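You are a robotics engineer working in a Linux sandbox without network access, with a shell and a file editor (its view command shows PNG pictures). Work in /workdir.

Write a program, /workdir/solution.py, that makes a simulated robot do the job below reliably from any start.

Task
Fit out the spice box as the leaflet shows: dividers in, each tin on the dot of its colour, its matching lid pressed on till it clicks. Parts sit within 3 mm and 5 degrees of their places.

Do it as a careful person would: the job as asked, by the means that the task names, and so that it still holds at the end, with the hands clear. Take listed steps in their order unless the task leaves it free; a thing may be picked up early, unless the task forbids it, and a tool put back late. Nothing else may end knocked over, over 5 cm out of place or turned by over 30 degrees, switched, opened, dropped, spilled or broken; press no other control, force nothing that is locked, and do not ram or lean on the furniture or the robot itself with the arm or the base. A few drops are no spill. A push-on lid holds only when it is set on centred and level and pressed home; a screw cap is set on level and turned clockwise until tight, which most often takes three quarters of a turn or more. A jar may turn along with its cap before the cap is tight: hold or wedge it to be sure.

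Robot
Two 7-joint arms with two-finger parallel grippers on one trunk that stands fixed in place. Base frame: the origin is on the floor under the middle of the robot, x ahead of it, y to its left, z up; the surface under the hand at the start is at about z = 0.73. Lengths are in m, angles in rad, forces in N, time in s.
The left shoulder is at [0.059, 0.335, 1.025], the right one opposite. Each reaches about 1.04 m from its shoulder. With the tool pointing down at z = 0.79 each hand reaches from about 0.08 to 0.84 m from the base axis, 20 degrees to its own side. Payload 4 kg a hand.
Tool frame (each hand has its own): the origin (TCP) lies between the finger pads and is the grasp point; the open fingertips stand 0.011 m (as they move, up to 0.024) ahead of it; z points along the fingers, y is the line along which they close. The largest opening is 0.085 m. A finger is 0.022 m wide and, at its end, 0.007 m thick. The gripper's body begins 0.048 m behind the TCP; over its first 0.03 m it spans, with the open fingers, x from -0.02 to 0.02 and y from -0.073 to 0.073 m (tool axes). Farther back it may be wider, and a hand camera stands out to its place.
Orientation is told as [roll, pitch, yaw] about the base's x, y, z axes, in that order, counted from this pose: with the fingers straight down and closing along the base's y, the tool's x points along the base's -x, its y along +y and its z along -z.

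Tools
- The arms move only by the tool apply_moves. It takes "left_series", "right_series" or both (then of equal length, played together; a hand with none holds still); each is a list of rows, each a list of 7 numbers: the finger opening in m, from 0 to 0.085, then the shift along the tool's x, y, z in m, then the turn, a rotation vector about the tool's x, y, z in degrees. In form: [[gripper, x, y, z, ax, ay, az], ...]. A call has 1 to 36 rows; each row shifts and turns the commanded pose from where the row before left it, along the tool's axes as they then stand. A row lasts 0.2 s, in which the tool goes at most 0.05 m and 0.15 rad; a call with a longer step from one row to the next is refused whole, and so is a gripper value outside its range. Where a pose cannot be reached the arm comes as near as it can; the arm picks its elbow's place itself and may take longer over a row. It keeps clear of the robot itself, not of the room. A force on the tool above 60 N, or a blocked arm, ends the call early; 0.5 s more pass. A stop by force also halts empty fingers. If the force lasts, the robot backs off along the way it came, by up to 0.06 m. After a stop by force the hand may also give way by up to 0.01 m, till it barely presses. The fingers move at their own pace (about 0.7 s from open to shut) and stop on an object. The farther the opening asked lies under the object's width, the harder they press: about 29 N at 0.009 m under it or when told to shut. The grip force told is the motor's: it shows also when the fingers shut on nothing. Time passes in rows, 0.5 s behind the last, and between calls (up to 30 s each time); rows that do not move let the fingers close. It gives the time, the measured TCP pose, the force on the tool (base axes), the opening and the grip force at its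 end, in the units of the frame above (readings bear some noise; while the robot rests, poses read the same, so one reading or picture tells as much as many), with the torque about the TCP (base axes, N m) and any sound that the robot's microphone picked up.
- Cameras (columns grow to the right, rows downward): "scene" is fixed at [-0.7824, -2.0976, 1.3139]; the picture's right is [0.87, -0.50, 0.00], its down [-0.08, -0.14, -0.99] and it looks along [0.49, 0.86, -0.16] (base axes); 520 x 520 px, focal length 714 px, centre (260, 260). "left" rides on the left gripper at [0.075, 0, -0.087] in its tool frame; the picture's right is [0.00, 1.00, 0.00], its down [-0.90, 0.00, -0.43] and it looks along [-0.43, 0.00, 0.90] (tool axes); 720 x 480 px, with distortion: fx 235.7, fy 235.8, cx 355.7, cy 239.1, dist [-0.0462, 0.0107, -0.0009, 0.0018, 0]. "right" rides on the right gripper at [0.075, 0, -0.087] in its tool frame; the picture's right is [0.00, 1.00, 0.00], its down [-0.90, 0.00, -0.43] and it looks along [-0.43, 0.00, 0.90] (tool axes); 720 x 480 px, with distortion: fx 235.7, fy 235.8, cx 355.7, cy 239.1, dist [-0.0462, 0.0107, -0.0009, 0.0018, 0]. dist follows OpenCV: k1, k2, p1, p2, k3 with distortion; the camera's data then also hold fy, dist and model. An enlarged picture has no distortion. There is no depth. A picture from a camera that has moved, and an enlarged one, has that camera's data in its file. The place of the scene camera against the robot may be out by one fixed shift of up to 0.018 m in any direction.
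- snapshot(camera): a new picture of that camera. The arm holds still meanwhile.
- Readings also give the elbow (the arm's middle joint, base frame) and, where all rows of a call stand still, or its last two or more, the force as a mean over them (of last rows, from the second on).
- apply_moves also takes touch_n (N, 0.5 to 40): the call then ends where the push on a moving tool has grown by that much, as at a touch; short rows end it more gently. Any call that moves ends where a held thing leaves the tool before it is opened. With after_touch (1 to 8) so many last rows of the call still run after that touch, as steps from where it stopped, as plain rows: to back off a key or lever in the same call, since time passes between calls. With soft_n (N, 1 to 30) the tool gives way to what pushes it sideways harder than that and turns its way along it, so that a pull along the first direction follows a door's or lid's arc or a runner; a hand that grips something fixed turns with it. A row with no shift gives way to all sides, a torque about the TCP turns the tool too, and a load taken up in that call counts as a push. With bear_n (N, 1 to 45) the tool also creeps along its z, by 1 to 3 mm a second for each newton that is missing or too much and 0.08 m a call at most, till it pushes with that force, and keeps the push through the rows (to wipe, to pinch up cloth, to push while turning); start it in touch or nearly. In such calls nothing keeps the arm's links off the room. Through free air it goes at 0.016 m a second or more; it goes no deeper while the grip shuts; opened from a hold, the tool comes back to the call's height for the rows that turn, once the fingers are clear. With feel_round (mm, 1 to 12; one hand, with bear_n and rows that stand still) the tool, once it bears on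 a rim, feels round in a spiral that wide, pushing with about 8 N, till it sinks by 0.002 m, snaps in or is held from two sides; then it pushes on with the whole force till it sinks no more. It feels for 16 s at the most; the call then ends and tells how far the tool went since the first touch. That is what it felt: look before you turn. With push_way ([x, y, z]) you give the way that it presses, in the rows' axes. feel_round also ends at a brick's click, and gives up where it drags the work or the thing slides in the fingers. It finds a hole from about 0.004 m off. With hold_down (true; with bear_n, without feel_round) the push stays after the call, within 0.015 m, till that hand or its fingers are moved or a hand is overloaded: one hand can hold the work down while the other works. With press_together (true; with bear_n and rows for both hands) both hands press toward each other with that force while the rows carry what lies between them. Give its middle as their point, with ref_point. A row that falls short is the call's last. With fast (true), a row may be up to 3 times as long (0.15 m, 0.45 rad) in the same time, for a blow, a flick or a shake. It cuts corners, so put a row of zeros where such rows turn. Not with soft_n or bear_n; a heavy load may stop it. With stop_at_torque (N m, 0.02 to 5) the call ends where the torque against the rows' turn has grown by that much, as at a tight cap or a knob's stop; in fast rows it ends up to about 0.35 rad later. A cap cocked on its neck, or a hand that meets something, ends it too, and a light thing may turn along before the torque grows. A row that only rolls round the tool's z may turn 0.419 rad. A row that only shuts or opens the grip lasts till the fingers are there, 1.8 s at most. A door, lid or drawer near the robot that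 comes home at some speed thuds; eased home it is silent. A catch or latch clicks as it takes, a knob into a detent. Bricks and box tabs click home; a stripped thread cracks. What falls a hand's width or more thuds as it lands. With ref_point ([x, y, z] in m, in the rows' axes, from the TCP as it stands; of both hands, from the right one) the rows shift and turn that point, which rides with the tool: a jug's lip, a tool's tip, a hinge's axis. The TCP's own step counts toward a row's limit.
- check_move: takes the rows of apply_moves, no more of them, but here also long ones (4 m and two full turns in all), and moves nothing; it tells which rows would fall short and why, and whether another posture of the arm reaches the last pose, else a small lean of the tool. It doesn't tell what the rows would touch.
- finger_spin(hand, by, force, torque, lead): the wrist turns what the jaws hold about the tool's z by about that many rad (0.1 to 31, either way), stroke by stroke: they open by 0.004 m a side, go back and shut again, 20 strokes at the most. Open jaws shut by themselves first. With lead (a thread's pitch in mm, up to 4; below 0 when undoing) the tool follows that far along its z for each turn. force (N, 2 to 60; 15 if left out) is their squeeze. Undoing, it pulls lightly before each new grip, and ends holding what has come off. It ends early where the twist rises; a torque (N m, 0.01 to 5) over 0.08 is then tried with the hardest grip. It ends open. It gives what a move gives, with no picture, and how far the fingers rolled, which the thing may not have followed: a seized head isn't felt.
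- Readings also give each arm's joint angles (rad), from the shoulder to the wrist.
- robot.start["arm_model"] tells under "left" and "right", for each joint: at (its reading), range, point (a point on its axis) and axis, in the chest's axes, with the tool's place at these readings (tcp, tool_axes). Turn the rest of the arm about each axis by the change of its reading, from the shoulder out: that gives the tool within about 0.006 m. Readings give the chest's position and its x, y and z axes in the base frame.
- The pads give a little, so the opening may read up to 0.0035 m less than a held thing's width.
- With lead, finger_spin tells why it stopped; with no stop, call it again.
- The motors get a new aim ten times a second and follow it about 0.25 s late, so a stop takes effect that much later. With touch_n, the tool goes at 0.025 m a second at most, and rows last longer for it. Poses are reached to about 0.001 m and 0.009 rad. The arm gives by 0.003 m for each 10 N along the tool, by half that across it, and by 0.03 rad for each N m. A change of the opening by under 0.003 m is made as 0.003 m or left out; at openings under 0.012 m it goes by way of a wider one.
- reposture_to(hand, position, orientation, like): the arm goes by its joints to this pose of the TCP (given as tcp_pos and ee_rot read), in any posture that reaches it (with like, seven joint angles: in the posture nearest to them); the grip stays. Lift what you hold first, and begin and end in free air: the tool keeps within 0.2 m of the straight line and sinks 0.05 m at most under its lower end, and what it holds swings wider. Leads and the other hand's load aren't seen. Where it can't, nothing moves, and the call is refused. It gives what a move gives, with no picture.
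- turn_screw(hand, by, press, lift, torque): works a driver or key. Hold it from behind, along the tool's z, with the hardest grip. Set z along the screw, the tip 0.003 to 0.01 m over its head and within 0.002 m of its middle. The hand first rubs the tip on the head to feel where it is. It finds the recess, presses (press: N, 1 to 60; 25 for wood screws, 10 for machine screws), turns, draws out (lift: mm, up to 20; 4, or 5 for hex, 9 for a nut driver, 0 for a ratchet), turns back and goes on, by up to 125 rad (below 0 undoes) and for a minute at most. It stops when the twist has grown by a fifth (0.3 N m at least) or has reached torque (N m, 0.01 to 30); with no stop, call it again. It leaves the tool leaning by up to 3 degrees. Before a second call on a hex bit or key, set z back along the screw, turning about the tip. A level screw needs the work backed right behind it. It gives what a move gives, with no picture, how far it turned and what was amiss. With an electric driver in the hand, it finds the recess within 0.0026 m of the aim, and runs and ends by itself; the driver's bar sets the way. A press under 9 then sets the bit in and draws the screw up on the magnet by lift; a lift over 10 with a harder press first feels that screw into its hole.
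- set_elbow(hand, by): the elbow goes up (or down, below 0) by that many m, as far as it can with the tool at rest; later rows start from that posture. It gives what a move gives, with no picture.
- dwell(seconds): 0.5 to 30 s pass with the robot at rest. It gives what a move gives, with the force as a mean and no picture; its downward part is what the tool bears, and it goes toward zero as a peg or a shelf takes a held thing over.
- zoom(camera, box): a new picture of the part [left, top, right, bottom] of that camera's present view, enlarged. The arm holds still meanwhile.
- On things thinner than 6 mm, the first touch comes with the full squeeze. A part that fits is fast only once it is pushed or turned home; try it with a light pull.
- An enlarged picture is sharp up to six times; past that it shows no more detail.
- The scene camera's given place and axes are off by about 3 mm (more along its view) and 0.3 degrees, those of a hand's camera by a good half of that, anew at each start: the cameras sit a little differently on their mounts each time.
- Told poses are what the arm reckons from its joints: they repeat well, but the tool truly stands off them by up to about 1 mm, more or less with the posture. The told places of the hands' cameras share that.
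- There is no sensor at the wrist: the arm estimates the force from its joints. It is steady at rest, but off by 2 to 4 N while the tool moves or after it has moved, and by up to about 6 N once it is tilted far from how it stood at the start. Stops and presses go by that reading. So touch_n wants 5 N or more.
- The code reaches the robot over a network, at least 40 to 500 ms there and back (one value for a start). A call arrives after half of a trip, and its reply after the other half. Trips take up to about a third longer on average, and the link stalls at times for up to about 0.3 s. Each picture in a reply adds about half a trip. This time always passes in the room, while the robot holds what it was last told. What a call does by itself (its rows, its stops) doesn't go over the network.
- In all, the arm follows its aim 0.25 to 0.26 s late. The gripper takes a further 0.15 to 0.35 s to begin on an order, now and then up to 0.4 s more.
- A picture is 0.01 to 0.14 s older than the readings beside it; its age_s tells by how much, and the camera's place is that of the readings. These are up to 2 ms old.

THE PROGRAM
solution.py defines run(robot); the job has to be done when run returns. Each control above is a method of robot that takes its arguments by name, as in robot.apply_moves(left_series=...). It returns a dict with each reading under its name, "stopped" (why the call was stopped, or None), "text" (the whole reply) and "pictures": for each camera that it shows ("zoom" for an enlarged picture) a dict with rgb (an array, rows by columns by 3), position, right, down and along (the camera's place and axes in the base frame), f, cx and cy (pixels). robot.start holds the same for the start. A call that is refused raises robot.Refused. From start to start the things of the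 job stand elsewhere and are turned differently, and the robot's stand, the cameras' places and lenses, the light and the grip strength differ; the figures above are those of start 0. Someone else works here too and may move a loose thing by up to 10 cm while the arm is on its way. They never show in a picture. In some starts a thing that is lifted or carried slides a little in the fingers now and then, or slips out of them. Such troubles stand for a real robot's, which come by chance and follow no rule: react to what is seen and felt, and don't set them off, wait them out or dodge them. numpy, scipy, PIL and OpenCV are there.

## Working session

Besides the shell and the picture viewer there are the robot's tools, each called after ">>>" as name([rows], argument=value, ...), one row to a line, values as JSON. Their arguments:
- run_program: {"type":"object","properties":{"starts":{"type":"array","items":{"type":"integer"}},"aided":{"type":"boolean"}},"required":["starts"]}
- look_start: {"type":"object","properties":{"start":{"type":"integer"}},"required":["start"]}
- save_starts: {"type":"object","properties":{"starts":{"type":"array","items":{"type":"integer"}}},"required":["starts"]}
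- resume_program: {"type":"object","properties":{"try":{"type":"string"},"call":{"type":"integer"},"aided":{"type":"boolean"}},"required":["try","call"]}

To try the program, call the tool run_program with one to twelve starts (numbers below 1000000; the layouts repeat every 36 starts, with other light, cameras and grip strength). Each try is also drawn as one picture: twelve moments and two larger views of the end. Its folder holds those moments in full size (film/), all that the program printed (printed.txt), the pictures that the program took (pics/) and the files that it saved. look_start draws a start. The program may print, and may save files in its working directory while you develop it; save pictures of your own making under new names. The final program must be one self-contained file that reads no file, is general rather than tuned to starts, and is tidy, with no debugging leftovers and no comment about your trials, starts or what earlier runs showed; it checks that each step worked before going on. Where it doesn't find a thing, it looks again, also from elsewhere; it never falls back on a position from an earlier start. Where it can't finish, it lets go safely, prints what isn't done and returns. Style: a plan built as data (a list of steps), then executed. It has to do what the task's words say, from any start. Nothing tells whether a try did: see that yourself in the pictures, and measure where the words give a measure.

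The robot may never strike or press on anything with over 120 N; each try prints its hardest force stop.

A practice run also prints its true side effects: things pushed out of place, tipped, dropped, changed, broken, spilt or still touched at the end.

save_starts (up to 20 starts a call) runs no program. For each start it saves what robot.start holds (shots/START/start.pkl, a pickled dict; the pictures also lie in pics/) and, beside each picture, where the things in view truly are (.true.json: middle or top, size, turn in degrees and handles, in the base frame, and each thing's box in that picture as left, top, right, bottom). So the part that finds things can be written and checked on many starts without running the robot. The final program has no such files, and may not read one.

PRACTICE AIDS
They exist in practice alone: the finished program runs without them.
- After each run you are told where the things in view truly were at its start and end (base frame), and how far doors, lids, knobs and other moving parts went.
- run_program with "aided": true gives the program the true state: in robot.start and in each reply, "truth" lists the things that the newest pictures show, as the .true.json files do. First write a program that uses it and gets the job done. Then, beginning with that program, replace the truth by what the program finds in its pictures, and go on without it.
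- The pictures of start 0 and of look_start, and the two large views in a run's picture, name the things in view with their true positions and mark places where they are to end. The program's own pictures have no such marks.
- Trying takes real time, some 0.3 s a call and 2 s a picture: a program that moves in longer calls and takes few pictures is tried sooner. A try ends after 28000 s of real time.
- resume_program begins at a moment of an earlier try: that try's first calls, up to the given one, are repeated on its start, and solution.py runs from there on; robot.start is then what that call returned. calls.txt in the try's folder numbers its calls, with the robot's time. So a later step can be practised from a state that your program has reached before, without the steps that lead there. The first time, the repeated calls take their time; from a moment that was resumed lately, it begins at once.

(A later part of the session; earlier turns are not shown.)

```bash
cd /workdir; ls; wc -l src/*.py; cat build.sh; cat src/p1*.py
```

```text
__pycache__
build.sh
crop.py
dbg.py
dc.py
dev.py
ed.py
found25.pkl
lib0.py
lib1.py
ls.sh
misp.py
mont.py
mount1.pkl
pics
rf.py
runs
shots
slid2.py
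slides.py
sol.py
solution.py
src
src_v1
src_v2
src_v3
start0
summ.py
t1.py
t10.py
t11.py
t12.py
t13.py
t14.py
t15.py
t16.py
t17.py
t18.py
t19.py
t2.py
t20.py
t21.py
t22.py
t23.py
t24.py
t25.py
t26.py
t27.py
t28.py
t29.py
t3.py
t30.py
t31.py
t32.py
t33.py
t4.py
t5.py
t6.py
t7.py
t8.py
t9.py
view
x1.py
x2.py
x3.py
x4.py
x5.py
x6.py
xlib.py
  358 src/p1_geometry.py
  246 src/p2_vision.py
  378 src/p3_scene.py
  191 src/p4_arm.py
  257 src/p5_plan.py
  515 src/p6_job.py
 1945 total
#!/bin/bash
# build.sh [extra file]  -> solution.py ; sol.py (for offline imports)
cd /workdir
python3 - "$@" <<'P'
import sys,glob
parts=[open(f).read().rstrip('\n') for f in sorted(glob.glob('src/p*.py'))]
text='\n\n\n'.join(parts)+'\n'
open('sol.py','w').write(text)
for f in sys.argv[1:]: text+='\n\n'+open(f).read()
open('solution.py','w').write(text)
P
"""Fits out the spice box: dividers in, each tin on its dot, each lid pressed on.

The left hand does the work and looks with its own camera; the right hand only helps to stand up
a divider that lies flat.  Lengths are in m, angles in rad, places in the robot's base frame.
"""
import contextlib
import functools
import itertools
import math
from dataclasses import dataclass, field, replace

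import cv2
import numpy as np
from scipy import ndimage
from scipy.optimize import linear_sum_assignment
from scipy.spatial.transform import Rotation

MM = 0.001
DEG = math.pi / 180
UP = np.array([0.0, 0.0, 1.0])
SIGNS = np.array([-1, 1])

# ---------------------------------------------------------------- the kit

TABLE_Z = 0.73
WORK_AREA = (0.20, 1.00, -0.26, 0.96)               # x from, x to, y from, y to

SIZES = {kind: np.array(size) * MM for kind, size in {
    "box": (248, 132, 48), "rack": (271, 114, 18), "long": (231, 8, 32), "short": (115, 8, 32),
    "tin": (42, 42, 58), "lid": (48.2, 48.2, 13.5)}.items()}
DIVIDERS = ("long", "short")
ROUND = ("tin", "lid")
BOX_FLOOR = -8 * MM                                 # in the frame of the box; every frame is at its thing's middle
BOX_WALL = 12 * MM
CELL_PITCH = 58 * MM
DOT_RADIUS = 17 * MM
RACK_FLOOR = 8 * MM
NOTCH_WIDTH = 9 * MM
LID_ABOVE_TIN = 3.7 * MM                            # once it has clicked
LID_SNAP = 1.2 * MM                                 # how far it sinks as it clicks

# Middle of each dot in the box's frame, in the leaflet's order: the back row, then the front row.
DOTS = {colour: np.array([x, y]) * CELL_PITCH for colour, x, y in [
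    ("blue", 1.5, 0.5), ("green", 0.5, 0.5), ("yellow", -0.5, 0.5), ("red", -1.5, 0.5),
    ("purple", 1.5, -0.5), ("white", 0.5, -0.5), ("black", -0.5, -0.5), ("orange", -1.5, -0.5)]}

# Tints, as View.tint gives them: lightness, red against blue, green against both.
PAINTS = {"red": (-0.65, 0.68, -0.49), "yellow": (-0.35, 1.05, 0.43), "green": (-0.65, -0.38, 0.47),
          "blue": (-0.70, -1.10, -0.13), "orange": (-0.55, 1.00, -0.03), "black": (-1.15, -0.30, -0.06),
          "white": (0.10, -0.29, -0.05), "purple": (-0.55, -0.50, -0.57)}
SPICES = {"red": (-0.62, 0.67, -0.25), "yellow": (-0.07, 0.30, 0.07), "green": (-0.57, 0.03, 0.28),
          "blue": (0.37, -0.34, -0.06), "orange": (-0.35, 1.11, 0.29), "black": (-0.94, -0.18, -0.06),
          "white": (0.15, -0.03, 0.01), "purple": (-0.53, 0.64, -0.01)}
WOOD = (-0.10, 0.19, 0.035)
METAL = (-0.20, -0.22, -0.04)
TINTS = {"box": (-0.60, 0.22, -0.11), "rack": (-0.75, -0.35, -0.06), "long": WOOD, "short": WOOD}


# ---------------------------------------------------------------- poses and shapes

def wrap(angle):
    return (angle + math.pi) % (2 * math.pi) - math.pi


def turn(roll=0.0, pitch=0.0, yaw=0.0):
    return Rotation.from_euler("xyz", [roll, pitch, yaw]).as_matrix()


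def unit(vector):
    return vector / np.linalg.norm(vector)


def upward_across(axis):
    """The direction square to an axis that is nearest to up."""
    return unit(UP - axis[2] * axis)


class Pose:
    """A frame: its origin p and its axes, the columns of R."""

    def __init__(self, p=(0, 0, 0), R=np.eye(3)):
        self.p, self.R = np.array(p, float), np.array(R, float)

    def __matmul__(self, other):
        return Pose(self(other.p), self.R @ other.R)

    def __call__(self, points):
        return np.asarray(points) @ self.R.T + self.p

    def inverse(self):
        return Pose(-self.R.T @ self.p, self.R.T)

    @property
    def yaw(self):
        return math.atan2(self.R[1, 0], self.R[0, 0])

    @property
    def tilt(self):
        return math.acos(np.clip(self.R[2, 2], -1, 1))

    def levelled(self):
        return Pose(self.p, turn(yaw=self.yaw))

    def shifted(self, shift):
        return Pose(self.p + shift, self.R)

    def nudged(self, step):
        """Shifted along, and turned about, its own axes."""
        return self @ Pose(step[:3], Rotation.from_rotvec(step[3:]).as_matrix())


@dataclass
class Edges:
    """Points on the edges of a thing; each is in sight when one of the two faces beside it is."""
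    points: np.ndarray
    tangents: np.ndarray
    faces: np.ndarray
    tags: np.ndarray

    def __add__(self, other):
        return Edges(*(np.concatenate(pair) for pair in zip(vars(self).values(), vars(other).values())))

    def __getitem__(self, chosen):
        return Edges(*(column[chosen] for column in vars(self).values()))

    def moved(self, pose):
        return Edges(pose(self.points), self.tangents @ pose.R.T, self.faces @ pose.R.T, self.tags)


def joined(pieces):
    return sum(pieces[1:], pieces[0])


def ring(radius, z, tag="", slopes=(90, 90), middle=(0, 0), count=72):
    """A level circle between two faces that look outward, and upward by these slopes in degrees."""
    angles = np.arange(count) * 2 * math.pi / count
    outward = np.column_stack([np.cos(angles), np.sin(angles), np.zeros(count)])
    faces = np.stack([math.cos(slope * DEG) * outward + math.sin(slope * DEG) * UP for slope in slopes], axis=1)
    return Edges(outward * radius + [*middle, z], np.cross(UP, outward), faces, np.full(count, tag))


def line(start, end, faces, tag, spacing):
    start, end = np.array(start, float), np.array(end, float)
    length = np.linalg.norm(end - start)
    count = max(3, round(length / spacing))
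    places = np.linspace(1.5 * MM, length - 1.5 * MM, count)[:, None]
    way = (end - start) / length
    return Edges(start + places * way, np.tile(way, (count, 1)), np.tile(np.array(faces, float), (count, 1, 1)),
                 np.full(count, tag))


def divider_edges(kind):
    """The long divider has three notches in its top, a short one has one notch in its foot."""
    x, y, z = SIZES[kind] / 2
    notched = 1 if kind == "long" else -1
    notches = np.array([-1, 0, 1] if kind == "long" else [0]) * CELL_PITCH
    stops = np.sort(np.r_[-x, notches - NOTCH_WIDTH / 2, notches + NOTCH_WIDTH / 2, x]).reshape(-1, 2)
    pieces = []
    for level, spans in ((notched, stops), (-notched, [(-x, x)])):
        for span in spans:
            for side in (-1, 1):
                pieces.append(line((span[0], side * y, level * z), (span[1], side * y, level * z),
                                   [level * UP, (0, side, 0)], "top" if level > 0 else "foot", 5 * MM))
            for at, way in zip(span, (-1, 1)):
                tag, depth = ("end", 0) if abs(at) == x else ("notch", z)
                wall = -UP if tag == "notch" and level < 0 else (way, 0, 0)
                pieces.append(line((at, -y, level * z), (at, y, level * z), [level * UP, wall], tag, MM))
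                if level == notched:
                    for side in (-1, 1):
                        pieces.append(line((at, side * y, level * z), (at, side * y, level * (depth - z)),
                                           [wall, (0, side, 0)], tag, 3 * MM))
    return joined(pieces)


def rim_edges(kind):
    x, y, z = SIZES[kind] / 2
    corners = np.array([(x, y, z), (-x, y, z), (-x, -y, z), (x, -y, z), (x, y, z)])
    return joined([line(a, b, [UP, UP], tag, 5 * MM) for a, b, tag in zip(corners, corners[1:], ("top", "end") * 2)])


def box_edges():
    """The outside of the rim, its inside between the slots, and the dots."""
    x, y, z = SIZES["box"] / 2 - [BOX_WALL, BOX_WALL, 0]
    pieces = [rim_edges("box")]
    for dot in DOTS.values():
        pieces.append(ring(DOT_RADIUS, BOX_FLOOR + 0.4 * MM, "dot", middle=dot, count=40))
        (left, right), (front, back) = np.add.outer(dot, 24 * MM * SIGNS)
        side, end = np.sign(dot[1]) * y, np.sign(dot[0]) * x
        pieces.append(line((left, side, z), (right, side, z), [UP, UP], "top", 5 * MM))
        if abs(dot[0]) > CELL_PITCH:
            pieces.append(line((end, front, z), (end, back, z), [UP, UP], "end", 5 * MM))
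    return joined(pieces)


def tin_edges():
    radius, _, top = SIZES["tin"] / 2
    return joined([ring(radius - 1.6 * MM, top, "top"), ring(radius, top - 1.1 * MM, "top", (55, 0)),
                   ring(radius, top - 12.5 * MM, "label", (0, 0)), ring(radius, 3 * MM - top, "label", (0, 0)),
                   ring(radius - 1.2 * MM, -top, "foot", (-55, -90))])


def lid_edges():
    radius, _, top = SIZES["lid"] / 2
    return joined([ring(radius, top - 0.4 * MM, "top", (90, 0)), ring(radius, top - 3.1 * MM, "seam", (0, 0)),
                   ring(radius, -top, "foot", (0, -90)), ring(radius - 2.9 * MM, -top, "inside", (-90, -90))])


def patches(kind):
    """The faces of a part, each as points with their normals, and the tint that each colour of part has there."""
    x, y, z = SIZES[kind] / 2
    if kind in DIVIDERS:
        lines = [line((-0.9 * x, a * y, b * z), (0.9 * x, a * y, b * z), [normal] * 2, "", x / 4)
                 for a, b, normal in [(0, way, way * UP) for way in SIGNS]
                 + [(way, level, (0, way, 0)) for way in SIGNS for level in (-0.6, 0.6)]]
        return [(joined(lines), {"": WOOD})]
    top, foot = (joined([ring(x * share, way * z, "", (90 * way,) * 2, count=8) for share in (0.3, 0.6)]) for way in (1, -1))
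    if kind == "lid":
        return [(top + foot + ring(x, 0, "", (0, 0), count=16), PAINTS)]
    label = joined([ring(x, level * MM, "", (0, 0), count=16) for level in (-21, -5, 11)])
    return [(label, PAINTS), (top, SPICES), (foot, dict.fromkeys(DOTS, METAL))]


def recesses(kind):
    """Points over the hollow of a lid or in the notches of a divider, and points on what is solid beside them."""
    x, y, z = SIZES[kind] / 2
    if kind == "lid":
        hollow, rim = (ring(x - inset * MM, -z, "", (-90, -90), count=24) for inset in (5.6, 1.4))
        return hollow, [rim.points]
    z, notches = (z, (-1, 0, 1)) if kind == "long" else (-z, (0,))
    faces = [(0, z, UP * np.sign(z))] + [(way * y, 0.4 * z, (0, way, 0)) for way in SIGNS]
    hollow = joined([line((at - 3.5 * MM, a, b), (at + 3.5 * MM, a, b), [normal] * 2, "", 3 * MM)
                     for at in np.multiply(notches, CELL_PITCH) for a, b, normal in faces])
    return hollow, [hollow.points + [way * 11 * MM, 0, 0] for way in SIGNS]


TIN_FLANKS = joined([line((x, 0, -0.028), (x, 0, 0.028), [(0, 1, 0), (0, -1, 0)], "", 5 * MM) for x in 0.0217 * SIGNS])
RECESSES = {kind: recesses(kind) for kind in ("lid", *DIVIDERS)}
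PATCHES = {kind: patches(kind) for kind in DIVIDERS + ROUND}
DETAILS = {"box": box_edges(), "rack": rim_edges("rack"), "long": divider_edges("long"),
           "short": divider_edges("short"), "tin": tin_edges(), "lid": lid_edges()}
SHAPES = {kind: edges[edges.tags != "notch"] for kind, edges in DETAILS.items()}    # notches are too blunt to measure by


@dataclass
class Block:
    """A solid cuboid, or a cylinder about its z."""
    pose: Pose
    half: np.ndarray
    round: bool = False

    def gap(self, points):
        """How far points lie outside it; below zero inside."""
        local = np.abs(self.pose.inverse()(points))
        if self.round:
            local = np.stack([np.hypot(local[..., 0], local[..., 1]), 0 * local[..., 1], local[..., 2]], axis=-1)
        beyond = local - self.half
        return np.linalg.norm(np.maximum(beyond, 0), axis=-1) + np.minimum(beyond.max(-1), 0)

    def hides(self, eye, points, margin=MM):
        start, half = self.pose.inverse()(eye), self.half + margin
        way = self.pose.inverse()(points) - start + 1e-9
        ends = np.sort([(-half - start) / way, (half - start) / way], axis=0)
        enter, leave = ends[0].max(-1), np.minimum(ends[1].min(-1), 1 - 3 * margin / np.linalg.norm(way, axis=-1))
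        if not self.round:
            return enter < leave
        nearest = np.clip(-way[:, :2] @ start[:2] / np.sum(way[:, :2] ** 2, axis=1), enter, leave)
        return (enter < leave) & (np.linalg.norm(start[:2] + nearest[:, None] * way[:, :2], axis=1) < half[0])

    def corners(self):
        if self.round:
            return self.pose(np.vstack([ring(self.half[0], z, count=16).points for z in self.half[2] * SIGNS]))
        return self.pose(self.half * list(itertools.product(SIGNS, repeat=3)))


@dataclass(eq=False)
class Thing:
    kind: str
    pose: Pose
    colour: str = ""

    def __str__(self):
        return f"{self.kind} divider" if self.kind in DIVIDERS else f"{self.colour} {self.kind}".strip()

    @property
    def upright(self):
        return self.pose.tilt < DEG

    def is_like(self, other):
        return (self.kind, self.colour) == (other.kind, other.colour)

    def is_where(self, other):
        return np.linalg.norm(self.pose.p - other.pose.p) < 4 * MM and self.pose.R[:, 2] @ other.pose.R[:, 2] > 0.99

    @property
    def body(self):
        return Block(self.pose, SIZES[self.kind] / 2, self.kind in ROUND)

    def blocks(self):
        """What is solid of it: of the box, its floor and its four walls."""
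        if self.kind != "box":
            return [self.body]
        half = SIZES["box"] / 2
        floor = Block(self.pose @ Pose((BOX_FLOOR - half[2]) / 2 * UP), np.r_[half[:2], (BOX_FLOOR + half[2]) / 2])
        return [floor] + [Block(self.pose @ Pose(sign * axis * (half - BOX_WALL / 2)), np.where(axis, BOX_WALL / 2, half))
                          for axis in np.eye(3)[:2] for sign in SIGNS]


def blocks_near(things, point, distance):
    return [block for thing in things for block in thing.blocks() if block.gap(point) < distance]


# ---------------------------------------------------------------- the hand

SHOULDER = np.array([0.06, 0.33, 1.025])
WRIST_TO_TCP = 0.3095
WRIST_RANGE = (0.26, 0.715)
WRIST_TURN = 150 * DEG
TURN_STEP = 0.11
TOOL_DOWN = np.diag([-1.0, 1.0, -1.0])
CAMERA_IN_TOOL = Pose([0.075, 0, -0.0865], np.column_stack([(0, 1, 0), (-0.9028, 0, -0.4301), (-0.4301, 0, 0.9028)]))
FULL_OPENING = 0.085
FINGER_WIDTH = 22 * MM
BODY_BEHIND_TCP = 52 * MM


def fingertip(opening):
    """How far the fingertips stand ahead of the TCP: they swing forward as they close."""
    return math.sqrt(0.0575 ** 2 - (opening / 2 - 0.0057) ** 2) - 0.033


def finger_thickness(behind_tip):
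    return np.interp(behind_tip, np.array([6, 6.5, 15, 36, 46, 70]) * MM, np.array([7.5, 11, 13.5, 17, 32, 55]) * MM)


@functools.lru_cache
def hand_outline(opening):
    """Points on the outside of the pads, the fingers, the camera and the wrist, in the tool's frame."""
    pads = [(x * FINGER_WIDTH / 2, side * (opening / 2 + y), fingertip(opening) - behind)
            for behind in np.arange(0, 37, 9) * MM for y in (0, finger_thickness(0))
            for x in (-1, -0.5, 0, 0.5, 1) for side in SIGNS]
    fingers = [(x * (7 * MM if behind < 0.035 else 0.02), side * min(opening / 2 + finger_thickness(behind), 0.073),
                fingertip(opening) - behind)
               for behind in np.array([6.5, 11, 15, 21, 28, 36, 46, 58, 70]) * MM for x in (-1, 0, 1) for side in SIGNS]
    camera = list(itertools.product((0.05, 0.075, 0.10), (-0.03, 0, 0.03), (-0.07, -0.11)))
    wrist = [ring(0.045, -back, count=12).points for back in (0.08, 0.14, 0.2, 0.3)]
    return np.vstack([pads, fingers, camera, *wrist])


@functools.lru_cache
def hand_blocks(opening):
    """The fingers, the body, the camera and the wrist, roughly, in the tool's frame."""
    tip, inner = fingertip(opening), opening / 2
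    spans = [[(-0.011, 0.011), side * np.array([inner, inner + thickness]), (tip - start, tip - end)]
             for side in SIGNS for start, end, thickness in ((0, 0.015, 0.012), (0.015, 0.036, 0.017))]
    spans += [[(-0.02, 0.02), side * np.array([inner, 0.073]), (tip - 0.036, -BODY_BEHIND_TCP)] for side in SIGNS]
    spans += [[(-0.02, 0.02), (-0.073, 0.073), (-BODY_BEHIND_TCP, -0.08)], [(0, 0.10), (-0.03, 0.03), (-0.07, -0.11)],
              [(-0.045, 0.045), (-0.045, 0.045), (-0.08, -0.3)]]
    return [Block(Pose(np.mean(span, axis=1)), np.ptp(span, axis=1) / 2) for span in spans]
```

```bash
cd /workdir; cat src/p2*.py
```

```text
# ---------------------------------------------------------------- pictures

def tints(rgb):
    """Log lightness, red against blue and green against both: shade changes the first alone."""
    r, g, b = np.moveaxis(np.log(np.asarray(rgb, np.float32) + 8), -1, 0)
    return np.stack([(r + g + b) / 3, r - b, g - (r + b) / 2], axis=-1)


def sample(image, pixels):
    flat = np.asarray(pixels, np.float32).reshape(-1, 2)
    padded = np.resize(flat, (len(flat) // 1024 + 1, 1024, 2))
    values = cv2.remap(image, padded, None, cv2.INTER_LINEAR, borderMode=cv2.BORDER_REPLICATE)
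    return values.reshape(-1, *image.shape[2:])[:len(flat)].reshape(*np.shape(pixels)[:-1], *image.shape[2:])


@dataclass
class Optics:
    """What is learnt about the hand's camera: how it truly sits, and how the table top looks in it."""
    mount: Pose = field(default_factory=Pose)
    table: np.ndarray = field(default_factory=lambda: np.zeros(3, np.float32))


class Lens:
    """A camera at some pose, on a hand that is open by so much."""

    def __init__(self, data, told, opening, optics):
        self.data, self.told, self.opening, self.optics = data, told, opening, optics
        self.tool, self.load = told @ CAMERA_IN_TOOL.inverse(), None
        self.height, self.width = data["rgb"].shape[:2]

    @property
    def eye(self):
        return self.told(self.optics.mount.p)

    def project(self, points, mount=None):
        """Pixels and depths of points."""
        data = self.data
        x, y, z = np.moveaxis((self.told @ (mount or self.optics.mount)).inverse()(points), -1, 0)
        z = np.maximum(z, MM)
        x, y = x / z, y / z
        if "dist" in data:
            k1, k2, p1, p2, k3 = data["dist"]
            r2 = x * x + y * y
            gain = 1 + r2 * (k1 + r2 * (k2 + r2 * k3))
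            x, y = (x * gain + 2 * p1 * x * y + p2 * (r2 + 2 * x * x),
                    y * gain + 2 * p2 * x * y + p1 * (r2 + 2 * y * y))
        return np.stack([data["cx"] + data["f"] * x, data["cy"] + data.get("fy", data["f"]) * y], axis=-1), z

    def sees(self, points, margin=2 * MM):
        """Which points lie in the picture and are not behind the hand or its load."""
        pixels, _ = self.project(points)
        seen = (pixels > 3).all(-1) & (pixels < [self.width - 4, self.height - 4]).all(-1)
        eye = CAMERA_IN_TOOL.p
        rays = self.tool.inverse()(points) - eye
        for face in (FINGER_WIDTH / 2 + margin, -FINGER_WIDTH / 2 - margin):
            share = (face - eye[0]) / np.minimum(rays[..., 0], -1e-6)
            aside = np.abs(rays[..., 1] * share) - self.opening / 2
            ahead = eye[2] + rays[..., 2] * share
            behind = fingertip(self.opening) - ahead
            width = np.where(behind > 0.032, np.inf, finger_thickness(behind) + 3 * margin)
            on_finger = (behind > -margin) & (aside > -margin) & (aside < width)
            seen &= (share > 1) | ~(on_finger | (ahead < -BODY_BEHIND_TCP))
        if self.load:
            seen &= ~self.load.hides(self.eye, np.reshape(points, (-1, 3)), margin).reshape(seen.shape)
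        return seen


class View(Lens):
    """A picture with its camera."""

    def __init__(self, picture, opening, optics):
        axes = Rotation.from_matrix(np.column_stack([picture["right"], picture["down"], picture["along"]]))
        super().__init__(picture, Pose(picture["position"], axes.as_matrix()), opening, optics)
        self.smooth = cv2.GaussianBlur(picture["rgb"].astype(np.float32), (0, 0), 0.8 if "dist" in picture else 1.2)

    def tint(self, points):
        """The tint at these points against that of the table top."""
        return tints(sample(self.smooth, self.project(points)[0])) - self.optics.table


@functools.lru_cache(maxsize=6)
def relief(view):
    """How lightness and hue change along the rows and the columns of a picture, and how light it is there."""
    opponents = cv2.transform(view.smooth, np.array([[1 / 3, 1 / 3, 1 / 3], [1, 0, -1], [-0.7, 1.4, -0.7]]))
    return ([cv2.Sobel(opponents, -1, dx, 1 - dx, scale=1 / 8) for dx in (1, 0)],
            cv2.GaussianBlur(opponents[..., 0], (0, 0), 3) + 25)


def mismatch(tint, wanted):
    """How far tints lie from a wanted one; shade and gloss count little."""
    return np.linalg.norm((tint - np.asarray(wanted, np.float32)) * np.float32([0.35, 0.7, 1.3]), axis=-1)


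# ---------------------------------------------------------------- fitting edges to pictures

class Profiles:
    """How strong an edge a view shows at each offset across each edge point of a thing that is in sight."""

    def __init__(self, view, edges, pose, reach, blocks=()):
        points = pose(edges.points)
        rays = view.eye - points
        rays /= np.linalg.norm(rays, axis=1, keepdims=True)
        shown = (np.einsum("nfk,nk->nf", edges.faces @ pose.R.T, rays).max(1) > 0.12) & view.sees(points)
        shown &= np.abs(np.sum(edges.tangents @ pose.R.T * rays, 1)) < 0.97
        for block in blocks:
            shown &= ~block.hides(view.eye, points)
        self.view, self.edges = view, edges[shown]
        self.pixels, depth = view.project(points[shown])
        along = view.project(pose(self.edges.points + MM * self.edges.tangents))[0] - self.pixels
        along /= np.linalg.norm(along, axis=1, keepdims=True)
        self.across = along[:, ::-1] * [1, -1]
        self.pixel = depth / view.data["f"]
        self.grain = float(np.median(self.pixel)) if shown.any() else MM
        reach = max(reach, 2.5 * self.grain)
        self.offsets = np.linspace(-reach, reach, 2 * int(min(reach / (0.6 * self.grain), 100)) + 1)
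        places = self.pixels[:, None] + (self.across / self.pixel[:, None])[:, None] * self.offsets[:, None]
        slopes, level = relief(view)
        gx, gy = (sample(slope, places) for slope in slopes)
        ax, ay = along.T[:, :, None, None]
        slope = np.linalg.norm(gx * ay - gy * ax, axis=-1) - 0.7 * np.linalg.norm(gx * ax + gy * ay, axis=-1)
        slope = np.maximum(slope, 0) / sample(level, self.pixels)[:, None]
        self.strength = slope / (slope + 0.03)

    def shifts(self, pose, mount=None):
        """How far each edge point moves across its edge when the thing takes another pose."""
        pixels, _ = self.view.project(pose(self.edges.points), mount)
        return np.sum((pixels - self.pixels) * self.across, 1) * self.pixel

    def peaks(self):
        """Offset and strength of the best edge near each point."""
        s = self.strength
        middle = s[:, 1:-1]
        crest = np.where((middle >= s[:, :-2]) & (middle > s[:, 2:]), middle, 0)
        best = np.argmax(crest * (1 - 0.6 * (self.offsets[1:-1] / self.offsets[-1]) ** 2), axis=1)
        rows = np.arange(len(s))
        a, b, c = (s[rows, best + k] for k in range(3))
        fine = np.clip((a - c) / np.minimum(2 * (a - 2 * b + c), -1e-9), -0.5, 0.5)
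        return self.offsets[best + 1] + fine * (self.offsets[1] - self.offsets[0]), crest[rows, best]

    def hits(self, leeway=0.9 * MM):
        """How well the picture bears out each point, from 0 to 1."""
        offset, strength = self.peaks()
        return (np.abs(offset) < max(leeway, 1.1 * self.grain)) * np.clip((strength - 0.15) / 0.2, 0, 1)


@dataclass
class Fit:
    pose: Pose
    profiles: list

    def hits(self, tag=None):
        return np.concatenate([np.zeros(0)] + [each.hits()[each.edges.tags == (tag or each.edges.tags)]
                                               for each in self.profiles])

    def support(self, tag=None):
        """The share of the edge points in sight (of those with this tag) that the pictures bear out."""
        hits = self.hits(tag)
        return hits.sum() / max(len(hits), 5)

    def sure(self):
        return self.support() > 0.5 and all(self.support(tag) > 0.3 for tag in ("top", "end") if len(self.hits(tag)) > 5)


def search(profiles, pose, span, rounds):
    """The nudge within the span that lays the most edge points on edges, from coarse to fine."""
    free = np.flatnonzero(span)
    rates = [np.column_stack([each.shifts(pose.nudged(0.01 * span * np.eye(6)[k])) / 0.01 for k in free])
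             for each in profiles]
    random = np.random.default_rng(0)
    tries = np.vstack([np.zeros(len(free)), random.uniform(-1, 1, (400 * len(free), len(free)))])
    for spread in 0.2 * 0.5 ** np.arange(rounds):
        score = -0.02 * np.mean(tries ** 2, axis=1) * sum(len(rate) for rate in rates)
        for each, rate in zip(profiles, rates):
            step, count = each.offsets[1] - each.offsets[0], len(each.offsets)
            blur = 0.4 * spread * each.offsets[-1] / step
            wide = ndimage.gaussian_filter1d(ndimage.maximum_filter1d(each.strength, 2 * int(blur) + 1), 0.7 * blur)
            index = np.clip(np.rint(tries @ rate.T / step).astype(int) + count // 2, 0, count - 1)
            score += wide[np.arange(len(rate)), index].sum(1)
        best = tries[np.argsort(-score)[:20]]
        tries = np.clip(np.vstack([best, np.repeat(best, 40, 0) + random.normal(0, spread / 2, (800, len(free)))]), -1, 1)
    step = np.zeros(6)
    step[free] = best[0] * span[free]
    return pose.nudged(step)


def polish(profiles, pose, span, mount_span=np.zeros(6)):
    """The pose, and the camera's mount if it is given a span, that best fit the nearest edges."""
    spans = np.r_[span, mount_span]
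    free = np.flatnonzero(spans)
    mount = profiles[0].view.optics.mount
    seat = np.r_[np.zeros(6), mount.p, Rotation.from_matrix(mount.R).as_rotvec()]

    def unpack(values):
        step = seat.copy()
        step[free] += values * spans[free]
        return pose.nudged(step[:6]), Pose(step[6:9], Rotation.from_rotvec(step[9:]).as_matrix())

    offsets, strengths = np.hstack([each.peaks() for each in profiles])
    trust = strengths / np.concatenate([np.full(len(each.pixels), 0.06 * MM + 0.25 * each.grain) for each in profiles])
    shifts = np.array([np.concatenate([each.shifts(*unpack(values)) for each in profiles])
                       for values in 0.01 * np.eye(len(free) + 1, len(free), -1)])
    rates, wanted = (shifts[1:] - shifts[0]) / 0.01 * trust, (offsets - shifts[0]) * trust
    values = np.zeros(len(free))
    for leeway in np.maximum(30 * 0.6 ** np.arange(14), 1):
        weighted = rates / (1 + ((values @ rates - wanted) / leeway) ** 2)
        values = np.linalg.solve(weighted @ rates.T + np.eye(len(free)), weighted @ wanted - seat[free] / spans[free])
    return unpack(values)


def fit(views, edges, pose, span, others=(), passes=2):
    """Fits edges, partly hidden by other things, to the views, nudging the pose by about the span at most."""
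    span = np.array(span, float)
    extent = np.abs(edges.points - edges.points.mean(0)).max()
    blocks = blocks_near(others, pose.p, extent + 0.1)

    def read(reach):
        profiles = [Profiles(view, edges, pose, reach, blocks) for view in views]
        return [each for each in profiles if len(each.pixels) > 3]

    sweep = span * np.repeat([1, extent], 3)
    for scale in 0.4 ** np.arange(passes if sweep.max() > MM else 0):
        profiles = read(scale * (np.linalg.norm(sweep[:3]) + sweep[3:].max()))
        if profiles:
            pose = search(profiles, pose, scale * span * (sweep > MM), rounds=4)
    for _ in range(2):
        profiles = read(0.7 * MM)
        if profiles:
            pose, _ = polish(profiles, pose, span)
    return Fit(pose, read(1.4 * MM))


def height_marks(view, edges, pose):
    """The clear edges of a thing that would move in the picture if it sank, each put just where the view shows it."""
    profiles = Profiles(view, edges, pose, 1.4 * MM)
    offsets, strengths = profiles.peaks()
    rates = profiles.shifts(pose.shifted(MM * UP)) / MM
    telling = (np.abs(rates) > 0.35) & (strengths > 0.5)
    marks = profiles.edges[telling].moved(pose)
    marks.points[:, 2] += offsets[telling] / rates[telling]
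    return marks


def level_span(pose, along, across, yaw=0.0):
    """The span, in its own axes, of a thing that rests on something level."""
    upward = np.abs(pose.R[2]) > 0.7
    return np.r_[np.where(upward, 0, [along, across, across]), np.where(upward, yaw, 0)]
```

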